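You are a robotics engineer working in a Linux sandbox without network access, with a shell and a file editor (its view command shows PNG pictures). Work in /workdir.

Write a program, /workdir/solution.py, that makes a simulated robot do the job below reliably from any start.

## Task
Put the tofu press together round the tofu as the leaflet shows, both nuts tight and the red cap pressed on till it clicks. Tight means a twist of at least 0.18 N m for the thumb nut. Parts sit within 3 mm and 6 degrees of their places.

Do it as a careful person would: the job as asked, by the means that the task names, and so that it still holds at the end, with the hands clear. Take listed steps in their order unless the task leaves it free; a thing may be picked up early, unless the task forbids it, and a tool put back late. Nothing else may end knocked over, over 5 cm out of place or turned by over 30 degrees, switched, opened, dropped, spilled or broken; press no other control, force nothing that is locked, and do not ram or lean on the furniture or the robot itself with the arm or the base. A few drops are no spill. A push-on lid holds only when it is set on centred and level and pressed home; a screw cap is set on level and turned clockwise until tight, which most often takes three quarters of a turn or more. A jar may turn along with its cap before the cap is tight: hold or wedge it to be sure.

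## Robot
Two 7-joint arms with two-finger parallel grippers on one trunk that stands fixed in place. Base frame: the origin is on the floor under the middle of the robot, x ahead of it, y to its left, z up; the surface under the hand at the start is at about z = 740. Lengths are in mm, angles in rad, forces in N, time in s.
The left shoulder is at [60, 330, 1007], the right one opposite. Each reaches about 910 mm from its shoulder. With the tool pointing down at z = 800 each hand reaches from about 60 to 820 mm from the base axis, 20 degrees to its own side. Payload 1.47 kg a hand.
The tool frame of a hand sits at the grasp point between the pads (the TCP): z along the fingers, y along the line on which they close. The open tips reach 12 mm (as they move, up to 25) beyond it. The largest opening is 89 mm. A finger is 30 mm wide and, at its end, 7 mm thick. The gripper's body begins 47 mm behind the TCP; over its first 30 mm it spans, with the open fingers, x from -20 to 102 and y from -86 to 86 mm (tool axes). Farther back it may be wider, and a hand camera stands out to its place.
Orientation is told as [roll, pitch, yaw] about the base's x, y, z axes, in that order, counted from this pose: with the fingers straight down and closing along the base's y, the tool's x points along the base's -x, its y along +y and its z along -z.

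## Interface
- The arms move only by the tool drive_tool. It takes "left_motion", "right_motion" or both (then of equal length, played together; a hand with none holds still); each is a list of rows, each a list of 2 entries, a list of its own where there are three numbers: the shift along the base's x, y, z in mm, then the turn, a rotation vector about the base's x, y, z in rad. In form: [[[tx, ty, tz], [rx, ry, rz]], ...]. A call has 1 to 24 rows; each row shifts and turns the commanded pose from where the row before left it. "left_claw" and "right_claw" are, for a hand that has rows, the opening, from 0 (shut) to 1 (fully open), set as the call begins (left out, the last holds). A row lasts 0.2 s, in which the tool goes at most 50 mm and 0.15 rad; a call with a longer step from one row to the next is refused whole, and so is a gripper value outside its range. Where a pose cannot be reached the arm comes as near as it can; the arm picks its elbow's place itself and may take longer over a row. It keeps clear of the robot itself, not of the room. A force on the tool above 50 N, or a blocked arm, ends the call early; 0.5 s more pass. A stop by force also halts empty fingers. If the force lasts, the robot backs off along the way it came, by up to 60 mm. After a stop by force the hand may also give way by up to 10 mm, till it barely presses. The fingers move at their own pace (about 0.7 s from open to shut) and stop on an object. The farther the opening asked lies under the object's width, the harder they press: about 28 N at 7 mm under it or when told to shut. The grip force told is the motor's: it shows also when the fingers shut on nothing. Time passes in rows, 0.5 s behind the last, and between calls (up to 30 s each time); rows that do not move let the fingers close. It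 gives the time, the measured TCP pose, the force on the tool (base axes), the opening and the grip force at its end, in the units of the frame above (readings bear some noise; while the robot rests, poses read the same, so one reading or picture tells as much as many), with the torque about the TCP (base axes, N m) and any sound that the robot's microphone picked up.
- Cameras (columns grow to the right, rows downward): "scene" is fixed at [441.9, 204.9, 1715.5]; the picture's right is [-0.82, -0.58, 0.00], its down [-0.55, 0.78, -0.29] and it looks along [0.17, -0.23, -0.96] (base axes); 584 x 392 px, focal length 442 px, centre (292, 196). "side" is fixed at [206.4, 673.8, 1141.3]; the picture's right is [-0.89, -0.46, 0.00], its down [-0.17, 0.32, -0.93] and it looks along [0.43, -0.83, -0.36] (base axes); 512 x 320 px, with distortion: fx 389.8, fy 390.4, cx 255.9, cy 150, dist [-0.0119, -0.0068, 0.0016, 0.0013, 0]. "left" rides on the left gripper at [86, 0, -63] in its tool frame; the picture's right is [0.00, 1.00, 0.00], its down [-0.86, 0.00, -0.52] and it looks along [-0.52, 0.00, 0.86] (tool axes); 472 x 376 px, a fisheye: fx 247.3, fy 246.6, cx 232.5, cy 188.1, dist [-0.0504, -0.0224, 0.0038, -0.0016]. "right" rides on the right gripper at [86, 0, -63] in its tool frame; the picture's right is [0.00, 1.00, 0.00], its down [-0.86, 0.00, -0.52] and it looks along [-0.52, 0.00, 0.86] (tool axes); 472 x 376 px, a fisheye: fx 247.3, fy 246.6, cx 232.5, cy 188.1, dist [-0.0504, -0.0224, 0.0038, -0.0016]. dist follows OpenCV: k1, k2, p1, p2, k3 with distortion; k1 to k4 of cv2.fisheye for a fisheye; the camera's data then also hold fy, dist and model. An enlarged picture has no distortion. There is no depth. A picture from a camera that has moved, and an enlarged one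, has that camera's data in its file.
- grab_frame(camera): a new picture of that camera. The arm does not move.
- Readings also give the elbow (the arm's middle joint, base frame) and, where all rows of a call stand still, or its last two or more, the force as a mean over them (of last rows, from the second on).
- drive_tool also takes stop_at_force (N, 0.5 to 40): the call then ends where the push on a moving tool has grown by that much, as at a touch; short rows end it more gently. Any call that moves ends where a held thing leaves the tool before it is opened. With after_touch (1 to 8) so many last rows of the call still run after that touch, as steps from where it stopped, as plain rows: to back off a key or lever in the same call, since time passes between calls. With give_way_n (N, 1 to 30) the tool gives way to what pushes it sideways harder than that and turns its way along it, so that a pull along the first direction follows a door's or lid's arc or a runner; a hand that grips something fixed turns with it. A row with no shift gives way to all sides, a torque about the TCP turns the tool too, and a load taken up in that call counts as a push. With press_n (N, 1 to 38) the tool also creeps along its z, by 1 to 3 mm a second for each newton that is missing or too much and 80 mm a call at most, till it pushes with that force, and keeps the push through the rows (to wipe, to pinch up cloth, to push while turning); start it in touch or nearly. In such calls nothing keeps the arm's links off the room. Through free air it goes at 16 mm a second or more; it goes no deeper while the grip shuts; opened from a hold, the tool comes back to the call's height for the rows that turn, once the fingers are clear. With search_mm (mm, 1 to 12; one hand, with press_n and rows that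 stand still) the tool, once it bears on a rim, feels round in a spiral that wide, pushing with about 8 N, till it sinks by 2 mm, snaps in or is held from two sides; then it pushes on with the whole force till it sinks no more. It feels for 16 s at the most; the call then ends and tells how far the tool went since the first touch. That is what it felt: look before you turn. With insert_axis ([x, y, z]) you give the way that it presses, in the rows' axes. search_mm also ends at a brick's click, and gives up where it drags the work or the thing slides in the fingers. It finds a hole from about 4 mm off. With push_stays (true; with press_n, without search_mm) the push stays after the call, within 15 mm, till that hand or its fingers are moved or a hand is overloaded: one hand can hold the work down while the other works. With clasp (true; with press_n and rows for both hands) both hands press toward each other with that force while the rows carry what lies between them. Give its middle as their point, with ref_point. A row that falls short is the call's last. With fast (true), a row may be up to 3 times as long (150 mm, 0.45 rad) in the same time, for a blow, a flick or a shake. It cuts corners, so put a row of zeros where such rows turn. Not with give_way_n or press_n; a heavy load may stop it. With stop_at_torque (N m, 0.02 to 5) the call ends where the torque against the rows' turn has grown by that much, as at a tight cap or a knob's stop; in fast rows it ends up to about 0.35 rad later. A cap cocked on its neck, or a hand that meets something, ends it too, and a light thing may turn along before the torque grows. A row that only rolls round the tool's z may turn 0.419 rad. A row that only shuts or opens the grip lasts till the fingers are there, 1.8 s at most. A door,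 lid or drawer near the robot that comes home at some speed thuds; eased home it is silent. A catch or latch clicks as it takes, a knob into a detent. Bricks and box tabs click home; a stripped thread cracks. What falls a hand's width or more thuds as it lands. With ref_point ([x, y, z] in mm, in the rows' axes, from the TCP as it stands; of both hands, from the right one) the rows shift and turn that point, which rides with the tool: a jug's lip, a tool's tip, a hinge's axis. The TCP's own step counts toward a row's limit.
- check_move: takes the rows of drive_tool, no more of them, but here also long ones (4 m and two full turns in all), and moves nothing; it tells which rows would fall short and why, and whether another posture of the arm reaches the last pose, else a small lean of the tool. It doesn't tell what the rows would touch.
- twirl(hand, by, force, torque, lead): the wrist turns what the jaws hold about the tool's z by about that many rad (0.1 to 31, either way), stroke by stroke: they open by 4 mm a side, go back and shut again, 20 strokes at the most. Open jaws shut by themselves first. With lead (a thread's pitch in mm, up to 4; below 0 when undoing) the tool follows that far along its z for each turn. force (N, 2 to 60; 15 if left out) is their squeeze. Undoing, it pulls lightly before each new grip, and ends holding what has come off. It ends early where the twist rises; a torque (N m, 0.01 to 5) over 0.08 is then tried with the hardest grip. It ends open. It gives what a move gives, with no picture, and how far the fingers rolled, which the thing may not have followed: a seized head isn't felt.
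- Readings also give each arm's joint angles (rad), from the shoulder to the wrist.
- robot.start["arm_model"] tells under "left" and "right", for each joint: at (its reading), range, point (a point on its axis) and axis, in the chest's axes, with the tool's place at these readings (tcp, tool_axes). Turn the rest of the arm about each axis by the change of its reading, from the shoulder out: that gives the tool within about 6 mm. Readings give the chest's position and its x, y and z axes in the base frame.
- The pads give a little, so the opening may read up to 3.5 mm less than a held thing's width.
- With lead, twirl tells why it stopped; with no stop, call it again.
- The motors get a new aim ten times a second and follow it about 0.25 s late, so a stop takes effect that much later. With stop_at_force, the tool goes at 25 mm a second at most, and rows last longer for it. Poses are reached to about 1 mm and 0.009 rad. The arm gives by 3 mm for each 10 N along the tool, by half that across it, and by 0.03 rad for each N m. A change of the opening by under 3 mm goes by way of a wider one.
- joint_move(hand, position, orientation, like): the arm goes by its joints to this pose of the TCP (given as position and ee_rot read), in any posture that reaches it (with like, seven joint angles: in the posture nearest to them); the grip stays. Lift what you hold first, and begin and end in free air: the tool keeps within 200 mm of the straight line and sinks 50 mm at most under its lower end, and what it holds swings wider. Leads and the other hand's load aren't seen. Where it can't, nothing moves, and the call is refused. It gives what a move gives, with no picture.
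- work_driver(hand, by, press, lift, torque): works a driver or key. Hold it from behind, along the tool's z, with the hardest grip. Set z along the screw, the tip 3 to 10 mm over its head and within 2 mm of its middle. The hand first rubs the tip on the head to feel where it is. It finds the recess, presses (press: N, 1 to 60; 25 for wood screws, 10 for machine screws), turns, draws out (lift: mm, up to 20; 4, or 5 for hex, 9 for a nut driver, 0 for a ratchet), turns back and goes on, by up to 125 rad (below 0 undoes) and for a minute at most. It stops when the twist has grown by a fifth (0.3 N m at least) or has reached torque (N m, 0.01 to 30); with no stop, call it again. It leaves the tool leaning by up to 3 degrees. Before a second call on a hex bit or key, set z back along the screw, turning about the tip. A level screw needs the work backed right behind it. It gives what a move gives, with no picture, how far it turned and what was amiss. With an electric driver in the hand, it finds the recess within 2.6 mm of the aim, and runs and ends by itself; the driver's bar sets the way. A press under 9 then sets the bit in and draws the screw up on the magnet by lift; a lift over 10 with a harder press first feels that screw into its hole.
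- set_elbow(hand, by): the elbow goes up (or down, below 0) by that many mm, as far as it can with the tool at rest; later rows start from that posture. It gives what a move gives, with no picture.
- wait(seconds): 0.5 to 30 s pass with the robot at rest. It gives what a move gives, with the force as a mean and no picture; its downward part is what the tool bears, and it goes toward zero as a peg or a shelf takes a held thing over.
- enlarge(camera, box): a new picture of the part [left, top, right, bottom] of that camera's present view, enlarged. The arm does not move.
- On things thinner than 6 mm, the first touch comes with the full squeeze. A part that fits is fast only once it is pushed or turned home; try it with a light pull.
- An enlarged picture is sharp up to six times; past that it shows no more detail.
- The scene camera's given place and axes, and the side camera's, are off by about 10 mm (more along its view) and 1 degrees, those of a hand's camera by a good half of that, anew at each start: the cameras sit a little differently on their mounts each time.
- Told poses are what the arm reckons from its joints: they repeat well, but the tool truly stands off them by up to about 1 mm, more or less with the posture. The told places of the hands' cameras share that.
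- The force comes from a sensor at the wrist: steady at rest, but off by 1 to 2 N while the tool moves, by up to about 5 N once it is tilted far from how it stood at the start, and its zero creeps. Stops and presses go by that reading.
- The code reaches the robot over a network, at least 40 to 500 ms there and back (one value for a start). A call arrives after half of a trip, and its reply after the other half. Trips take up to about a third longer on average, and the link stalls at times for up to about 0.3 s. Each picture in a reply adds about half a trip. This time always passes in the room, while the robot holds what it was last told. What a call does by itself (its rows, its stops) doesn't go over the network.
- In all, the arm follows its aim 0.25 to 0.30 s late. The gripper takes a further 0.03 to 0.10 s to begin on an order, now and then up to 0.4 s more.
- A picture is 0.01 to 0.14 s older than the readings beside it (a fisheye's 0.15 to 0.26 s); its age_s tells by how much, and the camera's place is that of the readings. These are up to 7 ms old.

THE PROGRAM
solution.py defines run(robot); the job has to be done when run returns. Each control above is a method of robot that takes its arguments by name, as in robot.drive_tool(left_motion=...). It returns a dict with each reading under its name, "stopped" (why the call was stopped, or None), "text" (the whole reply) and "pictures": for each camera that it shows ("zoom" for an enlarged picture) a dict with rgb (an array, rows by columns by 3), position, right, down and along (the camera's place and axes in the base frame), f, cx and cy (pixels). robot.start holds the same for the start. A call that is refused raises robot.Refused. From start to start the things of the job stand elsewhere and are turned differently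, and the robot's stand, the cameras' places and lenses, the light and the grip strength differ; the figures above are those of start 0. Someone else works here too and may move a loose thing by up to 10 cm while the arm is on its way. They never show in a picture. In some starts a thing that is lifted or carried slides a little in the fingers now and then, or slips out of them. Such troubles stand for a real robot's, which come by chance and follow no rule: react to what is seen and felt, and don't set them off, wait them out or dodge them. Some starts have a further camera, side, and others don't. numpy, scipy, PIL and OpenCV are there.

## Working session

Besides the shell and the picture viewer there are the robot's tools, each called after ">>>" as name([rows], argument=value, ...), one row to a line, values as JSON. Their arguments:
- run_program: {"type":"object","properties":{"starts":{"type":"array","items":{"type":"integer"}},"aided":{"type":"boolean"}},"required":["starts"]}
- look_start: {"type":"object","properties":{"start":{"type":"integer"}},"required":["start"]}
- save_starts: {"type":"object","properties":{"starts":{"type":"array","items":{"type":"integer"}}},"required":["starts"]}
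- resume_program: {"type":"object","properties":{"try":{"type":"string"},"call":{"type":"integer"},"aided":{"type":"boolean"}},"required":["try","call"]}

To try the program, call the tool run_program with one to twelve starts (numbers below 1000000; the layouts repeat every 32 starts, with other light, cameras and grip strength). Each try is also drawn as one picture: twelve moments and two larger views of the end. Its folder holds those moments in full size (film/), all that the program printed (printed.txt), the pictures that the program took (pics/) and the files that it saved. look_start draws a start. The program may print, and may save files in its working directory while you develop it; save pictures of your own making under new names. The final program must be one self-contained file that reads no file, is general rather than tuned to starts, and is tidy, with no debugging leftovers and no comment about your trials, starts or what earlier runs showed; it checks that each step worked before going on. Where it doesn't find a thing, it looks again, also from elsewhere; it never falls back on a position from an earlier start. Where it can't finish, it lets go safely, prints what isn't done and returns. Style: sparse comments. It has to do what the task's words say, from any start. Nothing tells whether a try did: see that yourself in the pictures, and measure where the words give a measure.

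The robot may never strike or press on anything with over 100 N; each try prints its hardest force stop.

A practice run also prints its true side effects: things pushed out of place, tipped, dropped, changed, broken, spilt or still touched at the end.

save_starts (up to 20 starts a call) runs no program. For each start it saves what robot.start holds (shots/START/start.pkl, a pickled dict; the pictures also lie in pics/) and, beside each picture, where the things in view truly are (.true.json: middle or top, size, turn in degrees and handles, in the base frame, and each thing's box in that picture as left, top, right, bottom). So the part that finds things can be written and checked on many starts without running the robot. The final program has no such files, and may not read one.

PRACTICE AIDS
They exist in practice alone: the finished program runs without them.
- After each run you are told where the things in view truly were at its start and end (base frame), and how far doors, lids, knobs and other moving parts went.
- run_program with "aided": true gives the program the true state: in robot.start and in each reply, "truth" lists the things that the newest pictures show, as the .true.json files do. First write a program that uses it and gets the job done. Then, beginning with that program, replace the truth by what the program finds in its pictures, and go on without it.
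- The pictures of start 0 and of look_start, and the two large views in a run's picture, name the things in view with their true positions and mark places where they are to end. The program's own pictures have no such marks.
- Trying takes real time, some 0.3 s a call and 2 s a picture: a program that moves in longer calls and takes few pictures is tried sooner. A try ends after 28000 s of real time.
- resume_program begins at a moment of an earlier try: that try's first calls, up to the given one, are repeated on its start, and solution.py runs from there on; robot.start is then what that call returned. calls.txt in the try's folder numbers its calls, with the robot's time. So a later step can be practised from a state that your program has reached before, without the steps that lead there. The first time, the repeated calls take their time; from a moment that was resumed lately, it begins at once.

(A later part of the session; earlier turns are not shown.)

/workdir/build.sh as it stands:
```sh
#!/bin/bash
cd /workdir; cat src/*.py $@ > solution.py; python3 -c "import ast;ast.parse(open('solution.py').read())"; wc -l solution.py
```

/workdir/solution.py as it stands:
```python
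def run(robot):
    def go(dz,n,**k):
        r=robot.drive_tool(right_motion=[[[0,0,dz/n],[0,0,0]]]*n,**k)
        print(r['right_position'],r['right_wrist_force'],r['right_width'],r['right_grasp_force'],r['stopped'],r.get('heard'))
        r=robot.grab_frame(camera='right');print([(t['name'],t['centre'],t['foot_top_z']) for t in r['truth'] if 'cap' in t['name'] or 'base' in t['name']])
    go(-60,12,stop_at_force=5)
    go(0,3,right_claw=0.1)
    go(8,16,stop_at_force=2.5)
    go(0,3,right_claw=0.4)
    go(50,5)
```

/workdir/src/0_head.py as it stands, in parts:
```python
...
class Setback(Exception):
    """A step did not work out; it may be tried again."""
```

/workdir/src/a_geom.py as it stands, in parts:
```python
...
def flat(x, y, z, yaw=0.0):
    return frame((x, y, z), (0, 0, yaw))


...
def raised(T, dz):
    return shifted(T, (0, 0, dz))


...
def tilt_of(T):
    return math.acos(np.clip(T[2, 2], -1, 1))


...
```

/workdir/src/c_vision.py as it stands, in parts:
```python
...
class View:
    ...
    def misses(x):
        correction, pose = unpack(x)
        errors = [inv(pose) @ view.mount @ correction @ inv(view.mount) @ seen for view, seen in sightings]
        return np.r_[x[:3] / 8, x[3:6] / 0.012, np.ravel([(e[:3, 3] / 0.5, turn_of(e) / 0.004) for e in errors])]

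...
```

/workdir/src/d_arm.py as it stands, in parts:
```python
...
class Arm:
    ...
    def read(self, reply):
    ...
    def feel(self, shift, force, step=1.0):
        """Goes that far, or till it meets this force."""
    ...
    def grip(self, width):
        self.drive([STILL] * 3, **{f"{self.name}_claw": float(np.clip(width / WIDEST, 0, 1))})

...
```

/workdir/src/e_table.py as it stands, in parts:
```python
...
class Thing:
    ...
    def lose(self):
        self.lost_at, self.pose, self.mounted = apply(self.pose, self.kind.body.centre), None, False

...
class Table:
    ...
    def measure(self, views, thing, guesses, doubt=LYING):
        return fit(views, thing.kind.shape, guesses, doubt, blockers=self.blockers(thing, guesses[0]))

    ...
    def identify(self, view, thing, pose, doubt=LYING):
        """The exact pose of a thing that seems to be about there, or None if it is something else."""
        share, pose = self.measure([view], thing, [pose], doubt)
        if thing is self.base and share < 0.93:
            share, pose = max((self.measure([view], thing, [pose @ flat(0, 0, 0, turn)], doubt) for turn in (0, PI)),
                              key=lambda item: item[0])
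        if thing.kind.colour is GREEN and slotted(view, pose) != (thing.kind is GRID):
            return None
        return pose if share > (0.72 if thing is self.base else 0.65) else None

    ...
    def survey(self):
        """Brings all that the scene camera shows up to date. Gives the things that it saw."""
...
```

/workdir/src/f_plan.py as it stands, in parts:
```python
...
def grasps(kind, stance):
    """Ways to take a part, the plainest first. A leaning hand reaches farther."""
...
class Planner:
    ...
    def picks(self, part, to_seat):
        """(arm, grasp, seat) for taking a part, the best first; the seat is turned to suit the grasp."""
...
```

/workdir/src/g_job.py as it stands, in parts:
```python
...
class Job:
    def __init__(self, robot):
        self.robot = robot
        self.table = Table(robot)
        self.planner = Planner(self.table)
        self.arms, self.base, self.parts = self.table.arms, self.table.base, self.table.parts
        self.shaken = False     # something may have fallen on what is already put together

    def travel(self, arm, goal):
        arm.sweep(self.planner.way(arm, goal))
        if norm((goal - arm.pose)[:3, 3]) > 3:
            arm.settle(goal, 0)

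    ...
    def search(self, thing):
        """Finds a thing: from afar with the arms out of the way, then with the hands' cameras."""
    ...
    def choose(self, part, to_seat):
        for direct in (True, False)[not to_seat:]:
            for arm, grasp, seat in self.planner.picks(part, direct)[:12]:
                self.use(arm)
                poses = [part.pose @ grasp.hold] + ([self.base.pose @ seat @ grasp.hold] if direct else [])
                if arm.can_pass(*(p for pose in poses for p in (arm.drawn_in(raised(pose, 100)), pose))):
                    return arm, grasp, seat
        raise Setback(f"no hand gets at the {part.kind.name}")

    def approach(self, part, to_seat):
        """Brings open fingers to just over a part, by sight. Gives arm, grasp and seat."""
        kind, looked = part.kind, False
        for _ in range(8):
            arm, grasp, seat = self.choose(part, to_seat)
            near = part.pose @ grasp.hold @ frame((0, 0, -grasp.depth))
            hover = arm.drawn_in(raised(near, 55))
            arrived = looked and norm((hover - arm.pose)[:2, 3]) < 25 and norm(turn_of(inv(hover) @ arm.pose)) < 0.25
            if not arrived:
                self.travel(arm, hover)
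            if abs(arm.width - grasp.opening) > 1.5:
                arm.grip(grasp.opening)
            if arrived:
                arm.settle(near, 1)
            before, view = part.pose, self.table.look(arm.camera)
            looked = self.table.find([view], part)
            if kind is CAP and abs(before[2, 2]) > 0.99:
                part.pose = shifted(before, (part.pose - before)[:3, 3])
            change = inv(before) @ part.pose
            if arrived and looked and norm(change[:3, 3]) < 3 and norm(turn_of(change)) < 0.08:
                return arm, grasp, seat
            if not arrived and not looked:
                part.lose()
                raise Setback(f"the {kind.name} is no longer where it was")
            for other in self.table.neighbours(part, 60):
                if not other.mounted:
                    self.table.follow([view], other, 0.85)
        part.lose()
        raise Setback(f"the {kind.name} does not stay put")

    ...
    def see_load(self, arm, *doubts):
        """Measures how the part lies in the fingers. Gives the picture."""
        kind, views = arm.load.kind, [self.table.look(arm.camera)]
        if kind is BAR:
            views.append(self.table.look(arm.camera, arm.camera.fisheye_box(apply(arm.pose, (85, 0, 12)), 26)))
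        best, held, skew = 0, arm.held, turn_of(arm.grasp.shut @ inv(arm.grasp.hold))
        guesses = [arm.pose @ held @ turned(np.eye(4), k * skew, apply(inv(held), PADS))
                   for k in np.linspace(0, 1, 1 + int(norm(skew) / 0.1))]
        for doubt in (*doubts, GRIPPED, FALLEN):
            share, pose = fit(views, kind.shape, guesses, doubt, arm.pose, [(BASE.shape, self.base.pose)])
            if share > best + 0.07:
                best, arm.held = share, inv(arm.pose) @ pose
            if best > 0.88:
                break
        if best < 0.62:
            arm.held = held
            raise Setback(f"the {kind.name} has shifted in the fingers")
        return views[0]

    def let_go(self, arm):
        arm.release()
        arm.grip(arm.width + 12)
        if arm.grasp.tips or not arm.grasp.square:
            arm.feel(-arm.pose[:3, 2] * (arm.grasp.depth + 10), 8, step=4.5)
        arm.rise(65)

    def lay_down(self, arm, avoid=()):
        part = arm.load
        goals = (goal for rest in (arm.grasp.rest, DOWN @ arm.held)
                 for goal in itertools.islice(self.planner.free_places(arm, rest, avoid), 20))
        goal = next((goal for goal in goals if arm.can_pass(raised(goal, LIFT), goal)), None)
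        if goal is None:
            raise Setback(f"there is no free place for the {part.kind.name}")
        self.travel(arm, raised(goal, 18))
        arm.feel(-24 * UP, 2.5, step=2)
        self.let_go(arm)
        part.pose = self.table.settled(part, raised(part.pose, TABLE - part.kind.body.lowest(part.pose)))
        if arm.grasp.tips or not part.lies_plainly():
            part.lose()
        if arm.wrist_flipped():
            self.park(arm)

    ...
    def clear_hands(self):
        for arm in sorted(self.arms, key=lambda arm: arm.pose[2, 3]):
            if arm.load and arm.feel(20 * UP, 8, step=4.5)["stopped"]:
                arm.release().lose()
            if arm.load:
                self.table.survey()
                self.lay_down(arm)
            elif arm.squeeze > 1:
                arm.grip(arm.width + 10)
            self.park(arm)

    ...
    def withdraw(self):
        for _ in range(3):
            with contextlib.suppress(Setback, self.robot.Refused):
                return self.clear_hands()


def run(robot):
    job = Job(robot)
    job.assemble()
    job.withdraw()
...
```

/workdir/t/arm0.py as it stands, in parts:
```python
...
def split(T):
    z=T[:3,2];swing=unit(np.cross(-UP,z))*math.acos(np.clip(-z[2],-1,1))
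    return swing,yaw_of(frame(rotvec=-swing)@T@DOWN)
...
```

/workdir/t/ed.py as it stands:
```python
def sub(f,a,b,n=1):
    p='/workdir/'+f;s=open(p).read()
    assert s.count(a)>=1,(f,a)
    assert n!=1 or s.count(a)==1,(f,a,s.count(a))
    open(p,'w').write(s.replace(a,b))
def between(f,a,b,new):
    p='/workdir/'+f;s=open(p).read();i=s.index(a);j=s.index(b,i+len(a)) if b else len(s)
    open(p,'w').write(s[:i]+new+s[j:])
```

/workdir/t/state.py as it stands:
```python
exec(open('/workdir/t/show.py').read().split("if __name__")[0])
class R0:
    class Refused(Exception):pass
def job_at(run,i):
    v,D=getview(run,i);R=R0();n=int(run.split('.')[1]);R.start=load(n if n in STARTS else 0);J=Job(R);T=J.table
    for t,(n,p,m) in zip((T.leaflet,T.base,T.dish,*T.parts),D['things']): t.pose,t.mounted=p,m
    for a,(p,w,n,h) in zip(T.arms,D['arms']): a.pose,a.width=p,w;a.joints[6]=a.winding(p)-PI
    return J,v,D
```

>>> resume_program(try="031_start143", call=69, aided=true)

```text
start 143: the program ran to its end; ended at 126 s after 10 calls; force stops 0; side effects: none; picture: runs/032_start143/film.png
truly, at the start (base frame, mm): press base middle [499.0, -93.0, 807.0], turned -31.0 degrees; drain grid middle [585.0, 156.0, 748.0], turned -17.0 degrees; firm tofu block middle [439.0, 248.0, 758.0], turned -144.0 degrees; tofu mould middle [826.0, -487.0, 769.0], turned -158.0 degrees; press plate middle [744.0, -127.0, 757.0], turned -129.0 degrees; cross bar middle [850.0, 61.0, 748.0], turned 82.0 degrees; thumb nut middle [712.0, 402.0, 749.0], turned 127.0 degrees; thumb nut middle [497.0, -289.0, 749.0], turned 154.0 degrees; spout cap middle [646.0, -480.0, 750.0], turned 60.0 degrees; tofu dish middle [745.0, 160.0, 745.0], turned -90.0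 degrees
truly, at the end (base frame, mm): press base middle [500.0, -93.0, 807.0], turned -31.0 degrees; drain grid middle [585.0, 156.0, 748.0], turned -17.0 degrees; firm tofu block middle [439.0, 248.0, 758.0], turned -144.0 degrees; tofu mould middle [826.0, -487.0, 769.0], turned -158.0 degrees; press plate middle [744.0, -127.0, 757.0], turned -129.0 degrees; cross bar middle [850.0, 61.0, 748.0], turned 82.0 degrees; thumb nut middle [712.0, 402.0, 749.0], turned 127.0 degrees; thumb nut middle [497.0, -289.0, 749.0], turned 154.0 degrees; spout cap middle [518.0, -160.0, 781.0], turned 75.0 degrees; tofu dish middle [745.0, 160.0, 745.0], turned -90.0 degrees
[517.2, -159.9, 799.7] [0.0, 0.3, 0.0] 35.9 0.0 None None
[('press base', [500.0, -93.0, 807.0], [740.0, 875.0]), ('spout cap', [518.0, -160.0, 781.0], [771.0, 791.0])]
[517.2, -160.0, 799.9] [0.6, -0.1, 0.3] 19.1 19.8 None None
[('press base', [500.0, -93.0, 807.0], [740.0, 875.0]), ('spout cap', [518.0, -160.0, 781.0], [771.0, 791.0])]
[517.2, -160.0, 799.9] [0.7, -0.1, 0.2] 19.1 20.1 stopped in row 4 (right hand): the force on the tool changed by as much as was asked; the commanded pose now lies on the row's line, as far along as the tool got None
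[('press base', [500.0, -93.0, 807.0], [740.0, 875.0]), ('spout cap', [518.0, -160.0, 781.0], [771.0, 791.0])]
[517.2, -160.0, 799.8] [0.6, 0.0, 0.1] 35.9 0.1 None None
[('press base', [500.0, -93.0, 807.0], [740.0, 875.0]), ('spout cap', [518.0, -160.0, 781.0], [771.0, 791.0])]
[517.3, -159.7, 850.2] [0.5, 0.1, 0.1] 35.9 0.0 None None
[('press base', [500.0, -93.0, 807.0], [740.0, 875.0]), ('spout cap', [518.0, -160.0, 781.0], [771.0, 791.0])]
```

```bash
cd /workdir; cat > t/p.py <<'E'
exec(open('t/ed.py').read())
sub('src/e_table.py','''        if thing is self.base and share < 0.93:
            share, pose = max((self.measure([view], thing, [pose @ flat(0, 0, 0, turn)], doubt) for turn in (0, PI)),
                              key=lambda item: item[0])
''','''        for enough in (0.93, 0.85, 0.8):
            if thing is self.base and share < enough:
                both_ways = [self.measure([view], thing, [pose @ flat(0, 0, 0, turn)], doubt) for turn in (0, PI)]
                share, pose = max(both_ways, key=lambda item: item[0])
''')
sub('src/g_job.py','''            if best > 0.88:
                break
        if best < 0.62:
            arm.held = held
            raise Setback(f"the {kind.name} has shifted in the fingers")
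''','''            if best > 0.88:
                break
            if doubt is GRIPPED:
                guesses += [raised(guesses[0], -slide) for slide in np.arange(10, arm.grasp.depth, 10)] + [pose]
        if best < 0.62:
            arm.held = held
        if best < 0.62 or (arm.held - held)[2, 3] > 13 and arm.grasp.square:
            raise Setback(f"the {kind.name} has shifted in the fingers")
''')
sub('src/g_job.py','''        self.travel(arm, raised(goal, 18))
        arm.feel(-24 * UP, 2.5, step=2)
''','''        clear = max(18, arm.grasp.depth)
        self.travel(arm, raised(goal, clear))
        arm.feel(-(clear + 6) * UP, 2.5, step=2)
''')
sub('src/g_job.py','''            if arm.load:
                self.table.survey()
                self.lay_down(arm)
''','''            if arm.load:
                with contextlib.suppress(Setback):
                    self.see_load(arm)
                self.table.survey()
                self.lay_down(arm)
''')
E
python3 t/p.py; cat > t/q9.py <<'E'
exec(open('/workdir/t/state.py').read())
J,v,D=job_at('31.173',54);T=J.table;arm=J.arms[1];arm.load=T.parts[3];arm.held=D['arms'][1][3]
arm.grasp=grasps(MOULD,MOULD.stances[0])[0]
T.look=lambda *a:v
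_f=fit
def fit(*a,**k):
    r=_f(*a,**k);print(r[0],r[1][:3,3],tilt_of(r[1])/DEG);return r
t0=time.time()
try:J.see_load(arm,STEADY)
except Setback as e:print(e)
print(time.time()-t0,[t for t in D['truth'] if 'mould' in t['name']])
E
python3 t/q9.py; python3 - <<'E'
import glob,re
# in-hand changes
for d in sorted(glob.glob('runs/0[23]*_start*/trace.txt')):
    L=open(d).read().split('\n');load=False
    for l in L:
        m=re.search(r' w (\S+) (\S+) j7',l)
        if m: load=float(m[2])>1
        m=re.search(r'fit (\w+) (\S+) .* d \[([^]]*)\] err \[([^]]*)\]',l)
        if m and load and m[1]!='base':
            dd=[float(x) for x in m[3].split()];e=[float(x) for x in m[4].split()]
            if (max(map(abs,dd))>6 or max(map(abs,e))>6) and 'tilt 0/0' not in l: print(d[5:18],l[:170])
E
```

```text
0.15354330708661418 [ 702.43 -125.3   838.17] 0.23836489349395557
0.6151079136690647 [ 702.08 -120.49  820.94] 2.5801249997061277
0.9251700680272109 [ 704.31 -121.87  816.93] 2.7014198249331316
the mould has shifted in the fingers
2.150454044342041 [{'name': 'tofu mould', 'centre': [704.0, -124.0, 846.0], 'size': [117.0, 58.0, 58.0], 'yaw': -79.0, 'tilt': 3, 'foot_top_z': [814.0, 879.0]}]
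020_start47/t [338 519s]    fit mould 0.47 [503.5 -84.1 839.1] 149.3 [-0.2 -0.1] d [ 0.  0. -0.] err [-0.6 -0.2 12.1] 0.3 tilt 0/3
020_start47/t [338 519s]    fit mould 0.81 [503.  -83.6 830.9] 149.8 [-0.7 -0. ] d [-0.6  0.5 -8.3] err [-1.4  0.4  3.9] 0.8 tilt 1/3
020_start47/t [338 519s]    fit mould 0.86 [500.6 -85.5 830.7] 150.3 [2.  2.2] d [-2.9 -1.3 -8.5] err [-2.4 -0.3  3.7] 1.3 tilt 3/3
020_start6/tr [149 284s]    fit tofu 0.35 [ 539.6 -166.1  803.3] 141.9 [ 0.1 -0.1] d [-0.  -0.1 -0. ] err [ 0.6  0.9 10.3] -0.1 tilt 0/1
020_start6/tr [149 284s]    fit tofu 0.98 [ 539.9 -166.4  793. ] 141.6 [-0.7  0.5] d [  0.2  -0.3 -10.3] err [ 0.6  0.8 -0. ] -0.4 tilt 1/1
021_start37/t [149 246s]    fit tofu 0.77 [604.4 376.6 743.3] 77.4 [-0.4 -2.2] d [  0.7   4.6 -22. ] err [ 0.3  3.9 -0.7] -0.6 tilt 2/5
021_start37/t [149 246s]    fit tofu 0.79 [604.3 376.6 743.2] 77.4 [-0.6 -2.5] d [  0.6   4.7 -22. ] err [ 0.2  3.8 -0.8] -0.6 tilt 3/5
023_start66/t [406 675s]    fit plate 0.68 [558.9  98.3 796.2] 81.5 [50.8 -6.3] d [ 0.3 -3.6  7.5] err [-3.  -1.6  6.6] -0.5 tilt 117/109
023_start72/t [102 184s]    fit grid 0.39 [593.3 259.1 760.9] 174.4 [-10.4   1. ] d [ 1.6 -0.2 -4.8] err [-8.2  2.3 20.8] -3.6 tilt 11/0
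023_start72/t [102 184s]    fit grid 0.51 [594.2 253.  762.1] 175.9 [-12.3  -1.2] d [ 2.5 -6.3 -3.6] err [-7.5 -4.2 21.9] -2.1 tilt 12/0
027_start75/t [247 455s]    fit plate 0.59 [648.3  77.6 851.1] 94.7 [-0.3 -0. ] d [-0. -0. -0.] err [1.2 0.6 6.1] -0.3 tilt 0/1
027_start75/t [247 455s]    fit plate 0.95 [648.1  77.4 844.3] 95.0 [-1.3 -0. ] d [-0.3 -0.2 -6.8] err [ 0.7  0.4 -0.7] -0.0 tilt 1/1
027_start77/t [298 604s]    fit mould 0.88 [ 701.7 -127.7  832.2] -78.8 [ 0.4 -1. ] d [-0.1 -0.  -6.2] err [-0.1 -0.2 -0.8] 0.2 tilt 1/1
029_start101/ [242 482s]    fit mould 0.30 [684.7 -22.9 837.9] -76.0 [0.2 0.2] d [-0.   0.1 -0. ] err [-0.2 -0.8  8.9] -0.0 tilt 0/1
029_start101/ [242 482s]    fit mould 0.98 [684.2 -21.  828.5] -76.2 [ 0.6 -1.2] d [-0.6  1.9 -9.4] err [-0.5  0.3 -0.5] -0.2 tilt 1/1
029_start108/ [130 265s]    fit tofu 0.30 [622.6  -8.8 802.2] 87.2 [-0.  -0.1] d [ 0. -0. -0.] err [-0.4  0.2 10.2] 0.2 tilt 0/1
029_start108/ [130 265s]    fit tofu 0.99 [622.6  -9.  791.9] 87.2 [0.  0.6] d [  0.1  -0.2 -10.4] err [-0.4  0.2 -0.1] 0.2 tilt 1/1
029_start110/ [267 477s]    fit plate 0.28 [ 642.4 -135.2  850.4] 58.8 [-0.1 -0.1] d [ 0. -0. -0.] err [-1.6 -1.3  7.4] 0.8 tilt 0/2
029_start110/ [267 477s]    fit plate 0.97 [ 641.9 -136.1  841.3] 58.8 [0.5 0.8] d [-0.4 -0.8 -9.1] err [-1.9 -1.8 -1.7] 0.8 tilt 1/2
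031_start173/ [173 303s]    fit mould 0.15 [ 702.4 -125.3  838.2] -78.3 [-0.2  0.1] d [-0.1  0.   0. ] err [-1.7 -1.3 21.2] 0.7 tilt 0/3
031_start173/ [173 303s]    fit mould 0.62 [ 702.1 -120.5  820.9] -78.2 [ 0.1 -2.6] d [ -0.4   4.8 -17.2] err [-1.9  2.2  3.9] 0.8 tilt 3/3
031_start173/ [173 303s]    fit mould 0.48 [ 701.7 -119.6  827.7] -77.0 [-0.5 -3. ] d [ -0.8   5.7 -10.5] err [-2.5  2.9 10.6] 2.0 tilt 3/3
```

```bash
cd /workdir; cat > t/p.py <<'E'
exec(open('t/ed.py').read())
sub('src/g_job.py','''        self.shaken = False     # something may have fallen on what is already put together
''','''        self.shaken = False     # something may have fallen on what is already put together
        self.misses = collections.Counter()
''')
sub('src/g_job.py','''            for arm, grasp, seat in self.planner.picks(part, direct)[:12]:
''','''            picks = sorted(self.planner.picks(part, direct), key=lambda pick: self.misses[pick[:2]])
            for arm, grasp, seat in picks[:12]:
''')
sub('src/g_job.py','''            part.lose()
            raise Setback(f"the fingers met something beside the {kind.name}")
''','''            self.misses[arm, grasp] += 1
            part.lose()
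            raise Setback(f"the fingers met something beside the {kind.name}")
''')
sub('src/g_job.py','''            part.lose()
            arm.grip(grasp.opening)
''','''            self.misses[arm, grasp] += 1
            part.lose()
            arm.grip(grasp.opening)
''')
sub('src/g_job.py','''                return self.clear_hands()
''','''                return self.clear_hands()
            for arm in [arm for arm in self.arms if arm.load]:
                with contextlib.suppress(Setback, self.robot.Refused):
                    arm.feel((TABLE - arm.pose[2, 3]) * UP, 2.5, step=3)
                    self.let_go(arm)
''')
E
python3 t/p.py; mkdir -p bak/v2j; cp src/*.py bak/v2j/; ./build.sh t/debug.py; awk 'length>120' src/*.py; python3 t/mock.py 8
```

```text
1919 solution.py
8 [863.  16.] cap r t-5 c0.1 top95 | grid l t20 c0.6 top65 | tofu l t10 c0.2 top69 | mould l t10 c0.2 top99 | plate r t0 c0.0 top111 | bar r t10 c1.1 RELAY bar r t0 c0.0 top158 | nut l t0 c0.0 top158 | nut r t0 c0.0 top158 | sim 310s calls 158 cpu 27s
```

>>> run_program(starts=[173,16,17,18,19,20,21,142,160,161,162,164], aided=true)

```text
start 173: the program ran to its end; ended at 840 s after 470 calls; force stops 0; side effects: none; picture: runs/033_start173/film.png
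truly, at the start (base frame, mm): press base middle [707.0, -112.0, 807.0], turned -82.0 degrees; drain grid middle [526.0, 210.0, 748.0], turned -163.0 degrees; firm tofu block middle [567.0, 99.0, 758.0], turned 109.0 degrees; tofu mould middle [714.0, -543.0, 769.0], turned 156.0 degrees; press plate middle [500.0, -43.0, 757.0], turned 98.0 degrees; cross bar middle [838.0, -101.0, 748.0], turned -92.0 degrees; thumb nut middle [658.0, 267.0, 749.0], turned -60.0 degrees; thumb nut middle [457.0, -301.0, 749.0], turned -134.0 degrees; spout cap middle [770.0, -299.0, 750.0], turned -171.0 degrees; tofu dish middle [745.0, 160.0, 745.0], turned -90.0 degrees
truly, at the end (base frame, mm): press base middle [677.0, -140.0, 807.0], turned -89.0 degrees; drain grid middle [686.0, -140.0, 772.0], turned 91.0 degrees; firm tofu block middle [686.0, -140.0, 798.0], turned 91.0 degrees; tofu mould middle [685.0, -140.0, 799.0], turned -89.0 degrees; press plate middle [686.0, -139.0, 833.0], turned 91.0 degrees; cross bar middle [685.0, -140.0, 859.0], turned -89.0 degrees; thumb nut middle [684.0, -52.0, 876.0], turned -8.0 degrees; thumb nut middle [687.0, -228.0, 876.0], turned 33.0 degrees; spout cap middle [631.0, -191.0, 780.0], turned -131.0 degrees
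The press is put together.
calls 470 pictures 113 sim 840 real 1773 cpu 90

start 16: the program ran to its end; ended at 683 s after 409 calls; force stops 0; side effects: none; picture: runs/033_start16/film.png
truly, at the start (base frame, mm): press base middle [517.0, -49.0, 807.0], turned -90.0 degrees; drain grid middle [610.0, 375.0, 748.0], turned 65.0 degrees; firm tofu block middle [705.0, 46.0, 758.0], turned 108.0 degrees; tofu mould middle [662.0, -522.0, 769.0], turned -162.0 degrees; press plate middle [640.0, -273.0, 757.0], turned -9.0 degrees; cross bar middle [715.0, -63.0, 748.0], turned -172.0 degrees; thumb nut middle [522.0, 134.0, 749.0], turned 123.0 degrees; thumb nut middle [675.0, -356.0, 749.0], turned -20.0 degrees; spout cap middle [502.0, -217.0, 750.0], turned 65.0 degrees; tofu dish middle [695.0, 210.0, 745.0], turned -90.0 degrees
truly, at the end (base frame, mm): press base middle [517.0, -49.0, 807.0], turned -90.0 degrees; drain grid middle [525.0, -49.0, 772.0], turned 90.0 degrees; firm tofu block middle [525.0, -49.0, 798.0], turned 90.0 degrees; tofu mould middle [526.0, -49.0, 799.0], turned -90.0 degrees; press plate middle [526.0, -48.0, 833.0], turned 90.0 degrees; cross bar middle [526.0, -48.0, 859.0], turned -90.0 degrees; thumb nut middle [525.0, 39.0, 876.0], turned 175.0 degrees; thumb nut middle [525.0, -137.0, 876.0], turned -7.0 degrees; spout cap middle [469.0, -99.0, 780.0], turned 76.0 degrees
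Setback: the left hand was stopped: stopped in row 3 (left hand): the held thing left the tool.
The press is put together.
calls 409 pictures 97 sim 683 real 1549 cpu 79

start 17: the program ran to its end; ended at 707 s after 404 calls; force stops 0; side effects: none; picture: runs/033_start17/film.png
truly, at the start (base frame, mm): press base middle [656.0, 38.0, 807.0], turned -97.0 degrees; drain grid middle [528.0, 347.0, 748.0], turned 179.0 degrees; firm tofu block middle [499.0, 82.0, 758.0], turned 55.0 degrees; tofu mould middle [486.0, -202.0, 769.0], turned 133.0 degrees; press plate middle [706.0, -195.0, 757.0], turned 64.0 degrees; cross bar middle [784.0, 181.0, 748.0], turned 88.0 degrees; thumb nut middle [432.0, 204.0, 749.0], turned -12.0 degrees; thumb nut middle [598.0, -216.0, 749.0], turned -4.0 degrees; spout cap middle [634.0, -386.0, 750.0], turned -115.0 degrees; tofu dish middle [695.0, 260.0, 745.0], turned -90.0 degrees
truly, at the end (base frame, mm): press base middle [655.0, 38.0, 807.0], turned -97.0 degrees; drain grid middle [663.0, 37.0, 772.0], turned 83.0 degrees; firm tofu block middle [663.0, 36.0, 798.0], turned 83.0 degrees; tofu mould middle [663.0, 36.0, 799.0], turned 83.0 degrees; press plate middle [663.0, 36.0, 833.0], turned 83.0 degrees; cross bar middle [663.0, 37.0, 859.0], turned 83.0 degrees; thumb nut middle [674.0, 124.0, 876.0], turned -63.0 degrees; thumb nut middle [652.0, -51.0, 876.0], turned 27.0 degrees; spout cap middle [601.0, -6.0, 780.0], turned -72.0 degrees
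The press is put together.
calls 404 pictures 96 sim 707 real 1633 cpu 69

start 18: the program ran to its end; ended at 629 s after 374 calls; force stops 0; side effects: none; picture: runs/033_start18/film.png
truly, at the start (base frame, mm): press base middle [577.0, -19.0, 807.0], turned -142.0 degrees; drain grid middle [619.0, 222.0, 748.0], turned -107.0 degrees; firm tofu block middle [521.0, 276.0, 758.0], turned 81.0 degrees; tofu mould middle [868.0, -348.0, 769.0], turned 170.0 degrees; press plate middle [654.0, -216.0, 757.0], turned 34.0 degrees; cross bar middle [790.0, -34.0, 748.0], turned -113.0 degrees; thumb nut middle [680.0, 369.0, 749.0], turned -175.0 degrees; thumb nut middle [728.0, -344.0, 749.0], turned 33.0 degrees; spout cap middle [757.0, -218.0, 750.0], turned -63.0 degrees
truly, at the end (base frame, mm): press base middle [577.0, -18.0, 807.0], turned -142.0 degrees; drain grid middle [582.0, -24.0, 772.0], turned -142.0 degrees; firm tofu block middle [582.0, -24.0, 798.0], turned 38.0 degrees; tofu mould middle [582.0, -23.0, 799.0], turned -142.0 degrees; press plate middle [582.0, -23.0, 833.0], turned 37.0 degrees; cross bar middle [581.0, -24.0, 859.0], turned -142.0 degrees; thumb nut middle [651.0, 30.0, 876.0], turned -16.0 degrees; thumb nut middle [512.0, -78.0, 876.0], turned 163.0 degrees; spout cap middle [508.0, -10.0, 780.0], turned -67.0 degrees
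The press is put together.
calls 374 pictures 89 sim 629 real 1522 cpu 65

start 19: the program ran to its end; ended at 620 s after 388 calls; force stops 0; side effects: none; picture: runs/033_start19/film.png
truly, at the start (base frame, mm): press base middle [638.0, -41.0, 807.0], turned -75.0 degrees; drain grid middle [484.0, 222.0, 748.0], turned 14.0 degrees; firm tofu block middle [706.0, 359.0, 758.0], turned 36.0 degrees; tofu mould middle [390.0, -125.0, 769.0], turned -164.0 degrees; press plate middle [864.0, -352.0, 757.0], turned -102.0 degrees; cross bar middle [781.0, -179.0, 748.0], turned -86.0 degrees; thumb nut middle [474.0, 31.0, 749.0], turned 2.0 degrees; thumb nut middle [634.0, -209.0, 749.0], turned 175.0 degrees; spout cap middle [633.0, -325.0, 750.0], turned 147.0 degrees
truly, at the end (base frame, mm): press base middle [637.0, -42.0, 807.0], turned -75.0 degrees; drain grid middle [645.0, -40.0, 772.0], turned 105.0 degrees; firm tofu block middle [645.0, -40.0, 798.0], turned -75.0 degrees; tofu mould middle [645.0, -40.0, 799.0], turned -75.0 degrees; press plate middle [645.0, -39.0, 833.0], turned -76.0 degrees; cross bar middle [645.0, -39.0, 859.0], turned -75.0 degrees; thumb nut middle [622.0, 45.0, 876.0], turned 52.0 degrees; thumb nut middle [666.0, -125.0, 876.0], turned 4.0 degrees; spout cap middle [603.0, -102.0, 780.0], turned 173.0 degrees
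The press is put together.
calls 388 pictures 96 sim 620 real 1488 cpu 82

start 20: the program ran to its end; ended at 713 s after 428 calls; force stops 0; side effects: none; picture: runs/033_start20/film.png
truly, at the start (base frame, mm): press base middle [700.0, 5.0, 807.0], turned -81.0 degrees; drain grid middle [549.0, 486.0, 748.0], turned 149.0 degrees; firm tofu block middle [513.0, 52.0, 758.0], turned 145.0 degrees; tofu mould middle [519.0, -325.0, 769.0], turned 131.0 degrees; press plate middle [521.0, -125.0, 757.0], turned 77.0 degrees; cross bar middle [813.0, -6.0, 748.0], turned -90.0 degrees; thumb nut middle [649.0, 304.0, 749.0], turned 140.0 degrees; thumb nut middle [749.0, -163.0, 749.0], turned 87.0 degrees; spout cap middle [670.0, -181.0, 750.0], turned -105.0 degrees; tofu dish middle [745.0, 260.0, 745.0], turned -90.0 degrees
truly, at the end (base frame, mm): press base middle [683.0, 9.0, 807.0], turned -88.0 degrees; drain grid middle [692.0, 9.0, 772.0], turned 93.0 degrees; firm tofu block middle [692.0, 9.0, 798.0], turned 93.0 degrees; tofu mould middle [692.0, 10.0, 799.0], turned -87.0 degrees; press plate middle [692.0, 10.0, 833.0], turned 93.0 degrees; cross bar middle [692.0, 10.0, 859.0], turned -87.0 degrees; thumb nut middle [688.0, 98.0, 876.0], turned -99.0 degrees; thumb nut middle [695.0, -78.0, 876.0], turned 127.0 degrees; spout cap middle [638.0, -43.0, 780.0], turned -100.0 degrees
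The press is put together.
calls 428 pictures 100 sim 713 real 1593 cpu 74

start 21: the program ran to its end; ended at 661 s after 413 calls; force stops 0; side effects: none; picture: runs/033_start21/film.png
truly, at the start (base frame, mm): press base middle [458.0, -134.0, 807.0], turned 143.0 degrees; drain grid middle [471.0, 102.0, 748.0], turned 81.0 degrees; firm tofu block middle [562.0, 284.0, 758.0], turned 125.0 degrees; tofu mould middle [690.0, -65.0, 769.0], turned -39.0 degrees; press plate middle [693.0, -251.0, 757.0], turned -119.0 degrees; cross bar middle [800.0, -264.0, 748.0], turned -81.0 degrees; thumb nut middle [801.0, 0.0, 749.0], turned 47.0 degrees; thumb nut middle [626.0, -473.0, 749.0], turned 150.0 degrees; spout cap middle [420.0, -316.0, 750.0], turned 57.0 degrees; tofu dish middle [695.0, 110.0, 745.0], turned -90.0 degrees
truly, at the end (base frame, mm): press base middle [458.0, -135.0, 807.0], turned 143.0 degrees; drain grid middle [453.0, -142.0, 772.0], turned 142.0 degrees; firm tofu block middle [454.0, -142.0, 798.0], turned 143.0 degrees; tofu mould middle [454.0, -142.0, 799.0], turned -37.0 degrees; press plate middle [453.0, -142.0, 833.0], turned -37.0 degrees; cross bar middle [454.0, -142.0, 859.0], turned -37.0 degrees; thumb nut middle [383.0, -88.0, 876.0], turned 176.0 degrees; thumb nut middle [523.0, -195.0, 876.0], turned -92.0 degrees; spout cap middle [447.0, -67.0, 780.0], turned 148.0 degrees
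The press is put together.
calls 413 pictures 99 sim 661 real 1578 cpu 79

start 142: the program ran to its end; ended at 766 s after 458 calls; force stops 0; side effects: none; picture: runs/033_start142/film.png
truly, at the start (base frame, mm): press base middle [705.0, -111.0, 807.0], turned 44.0 degrees; drain grid middle [535.0, 190.0, 748.0], turned 28.0 degrees; firm tofu block middle [678.0, 338.0, 762.0], turned -90.0 degrees; tofu mould middle [487.0, -257.0, 769.0], turned 100.0 degrees; press plate middle [421.0, -100.0, 757.0], turned -83.0 degrees; cross bar middle [793.0, 153.0, 748.0], turned -76.0 degrees; thumb nut middle [506.0, 312.0, 749.0], turned -52.0 degrees; thumb nut middle [711.0, -359.0, 749.0], turned -115.0 degrees; spout cap middle [799.0, -295.0, 750.0], turned -50.0 degrees; tofu dish middle [686.0, 330.0, 745.0], turned -87.0 degrees
truly, at the end (base frame, mm): press base middle [646.0, -139.0, 807.0], turned 57.0 degrees; drain grid middle [640.0, -134.0, 772.0], turned 57.0 degrees; firm tofu block middle [640.0, -134.0, 798.0], turned -123.0 degrees; tofu mould middle [639.0, -134.0, 799.0], turned 57.0 degrees; press plate middle [640.0, -134.0, 833.0], turned -123.0 degrees; cross bar middle [640.0, -135.0, 859.0], turned -122.0 degrees; thumb nut middle [687.0, -61.0, 876.0], turned 2.0 degrees; thumb nut middle [592.0, -209.0, 876.0], turned -43.0 degrees; spout cap middle [714.0, -123.0, 780.0], turned -30.0 degrees
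The press is put together.
calls 458 pictures 107 sim 766 real 1648 cpu 68

start 160: the program ran to its end; ended at 690 s after 416 calls; force stops 0; side effects: none; picture: runs/033_start160/film.png
truly, at the start (base frame, mm): press base middle [645.0, -30.0, 807.0], turned -90.0 degrees; drain grid middle [537.0, 242.0, 748.0], turned 60.0 degrees; firm tofu block middle [707.0, 241.0, 762.0], turned -91.0 degrees; tofu mould middle [608.0, -365.0, 769.0], turned 25.0 degrees; press plate middle [678.0, -241.0, 757.0], turned 13.0 degrees; cross bar middle [792.0, 43.0, 748.0], turned 86.0 degrees; thumb nut middle [503.0, 26.0, 749.0], turned -142.0 degrees; thumb nut middle [799.0, -270.0, 749.0], turned -136.0 degrees; spout cap middle [557.0, -185.0, 750.0], turned -173.0 degrees; tofu dish middle [707.0, 241.0, 745.0], turned -88.0 degrees
truly, at the end (base frame, mm): press base middle [645.0, -30.0, 807.0], turned -90.0 degrees; drain grid middle [653.0, -30.0, 772.0], turned 90.0 degrees; firm tofu block middle [653.0, -30.0, 798.0], turned -91.0 degrees; tofu mould middle [653.0, -30.0, 799.0], turned 90.0 degrees; press plate middle [654.0, -29.0, 833.0], turned 90.0 degrees; cross bar middle [653.0, -30.0, 859.0], turned 90.0 degrees; thumb nut middle [653.0, 58.0, 876.0], turned -11.0 degrees; thumb nut middle [652.0, -118.0, 876.0], turned -11.0 degrees; spout cap middle [596.0, -79.0, 780.0], turned -170.0 degrees
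The press is put together.
calls 416 pictures 102 sim 690 real 1641 cpu 96

start 161: the program ran to its end; ended at 722 s after 418 calls; force stops 0; side effects: none; picture: runs/033_start161/film.png
truly, at the start (base frame, mm): press base middle [639.0, 95.0, 807.0], turned 94.0 degrees; drain grid middle [563.0, 379.0, 748.0], turned 118.0 degrees; firm tofu block middle [498.0, 210.0, 758.0], turned -93.0 degrees; tofu mould middle [659.0, -266.0, 769.0], turned -5.0 degrees; press plate middle [563.0, -133.0, 757.0], turned 23.0 degrees; cross bar middle [799.0, 290.0, 748.0], turned -98.0 degrees; thumb nut middle [516.0, 92.0, 749.0], turned 166.0 degrees; thumb nut middle [425.0, 7.0, 749.0], turned 28.0 degrees; spout cap middle [806.0, -1.0, 750.0], turned 56.0 degrees; tofu dish middle [695.0, 310.0, 745.0], turned -90.0 degrees
truly, at the end (base frame, mm): press base middle [638.0, 95.0, 807.0], turned 93.0 degrees; drain grid middle [630.0, 94.0, 772.0], turned 93.0 degrees; firm tofu block middle [630.0, 94.0, 798.0], turned -86.0 degrees; tofu mould middle [630.0, 94.0, 799.0], turned 93.0 degrees; press plate middle [630.0, 94.0, 833.0], turned 93.0 degrees; cross bar middle [631.0, 94.0, 859.0], turned -87.0 degrees; thumb nut middle [626.0, 182.0, 876.0], turned -8.0 degrees; thumb nut middle [635.0, 6.0, 876.0], turned -9.0 degrees; spout cap middle [684.0, 147.0, 780.0], turned 102.0 degrees
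The press is put together.
calls 418 pictures 98 sim 722 real 1633 cpu 91

start 162: the program ran to its end; ended at 784 s after 443 calls; force stops 0; side effects: none; picture: runs/033_start162/film.png
truly, at the start (base frame, mm): press base middle [686.0, 96.0, 807.0], turned -91.0 degrees; drain grid middle [507.0, 45.0, 748.0], turned -90.0 degrees; firm tofu block middle [733.0, 458.0, 758.0], turned 158.0 degrees; tofu mould middle [706.0, -197.0, 769.0], turned -97.0 degrees; press plate middle [720.0, -320.0, 757.0], turned -180.0 degrees; cross bar middle [803.0, 109.0, 748.0], turned -99.0 degrees; thumb nut middle [416.0, 297.0, 749.0], turned 107.0 degrees; thumb nut middle [707.0, -80.0, 749.0], turned 140.0 degrees; spout cap middle [373.0, -111.0, 750.0], turned -90.0 degrees; tofu dish middle [695.0, 310.0, 745.0], turned -90.0 degrees
truly, at the end (base frame, mm): press base middle [669.0, 97.0, 807.0], turned -98.0 degrees; drain grid middle [677.0, 96.0, 772.0], turned -98.0 degrees; firm tofu block middle [677.0, 95.0, 798.0], turned 81.0 degrees; tofu mould middle [677.0, 96.0, 799.0], turned -98.0 degrees; press plate middle [677.0, 97.0, 833.0], turned -98.0 degrees; cross bar middle [677.0, 97.0, 859.0], turned -98.0 degrees; thumb nut middle [689.0, 183.0, 876.0], turned 73.0 degrees; thumb nut middle [663.0, 9.0, 876.0], turned -63.0 degrees; spout cap middle [614.0, 55.0, 780.0], turned -52.0 degrees
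Setback: too few views of the base agree.
The press is put together.
calls 443 pictures 108 sim 784 real 1662 cpu 108

start 164: the program ran to its end; ended at 697 s after 411 calls; force stops 0; side effects: none; picture: runs/033_start164/film.png
truly, at the start (base frame, mm): press base middle [709.0, -22.0, 807.0], turned -11.0 degrees; drain grid middle [383.0, 212.0, 748.0], turned -138.0 degrees; firm tofu block middle [659.0, 255.0, 762.0], turned -89.0 degrees; tofu mould middle [386.0, -160.0, 769.0], turned -173.0 degrees; press plate middle [669.0, -324.0, 757.0], turned 114.0 degrees; cross bar middle [476.0, 15.0, 748.0], turned -146.0 degrees; thumb nut middle [761.0, 174.0, 749.0], turned 176.0 degrees; thumb nut middle [803.0, -206.0, 749.0], turned 101.0 degrees; spout cap middle [569.0, -306.0, 750.0], turned 116.0 degrees; tofu dish middle [659.0, 255.0, 745.0], turned -86.0 degrees
truly, at the end (base frame, mm): press base middle [637.0, -69.0, 807.0], turned -42.0 degrees; drain grid middle [643.0, -64.0, 772.0], turned 139.0 degrees; firm tofu block middle [644.0, -64.0, 798.0], turned -42.0 degrees; tofu mould middle [643.0, -63.0, 799.0], turned 139.0 degrees; press plate middle [643.0, -63.0, 833.0], turned 139.0 degrees; cross bar middle [642.0, -63.0, 859.0], turned 139.0 degrees; thumb nut middle [577.0, -5.0, 876.0], turned -96.0 degrees; thumb nut middle [709.0, -122.0, 876.0], turned -139.0 degrees; spout cap middle [643.0, -139.0, 780.0], turned -148.0 degrees
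The press is put together.
calls 411 pictures 97 sim 697 real 1597 cpu 74
```

```bash
cd /workdir && ls && wc -l src/*.py && cat build.sh && ls runs | tail -15
```

```text
bak
build.sh
lib0.py
mont.py
pics
runs
shots
solution.py
src
start0
t
   26 src/0_head.py
  164 src/a_geom.py
  131 src/b_parts.py
  316 src/c_vision.py
  226 src/d_arm.py
  257 src/e_table.py
  242 src/f_plan.py
  479 src/g_job.py
 1841 total
#!/bin/bash
cd /workdir; cat src/*.py $@ > solution.py; python3 -c "import ast;ast.parse(open('solution.py').read())"; wc -l solution.py
031_start163
031_start173
032_start143
033_start142
033_start16
033_start160
033_start161
033_start162
033_start164
033_start17
033_start173
033_start18
033_start19
033_start20
033_start21
```

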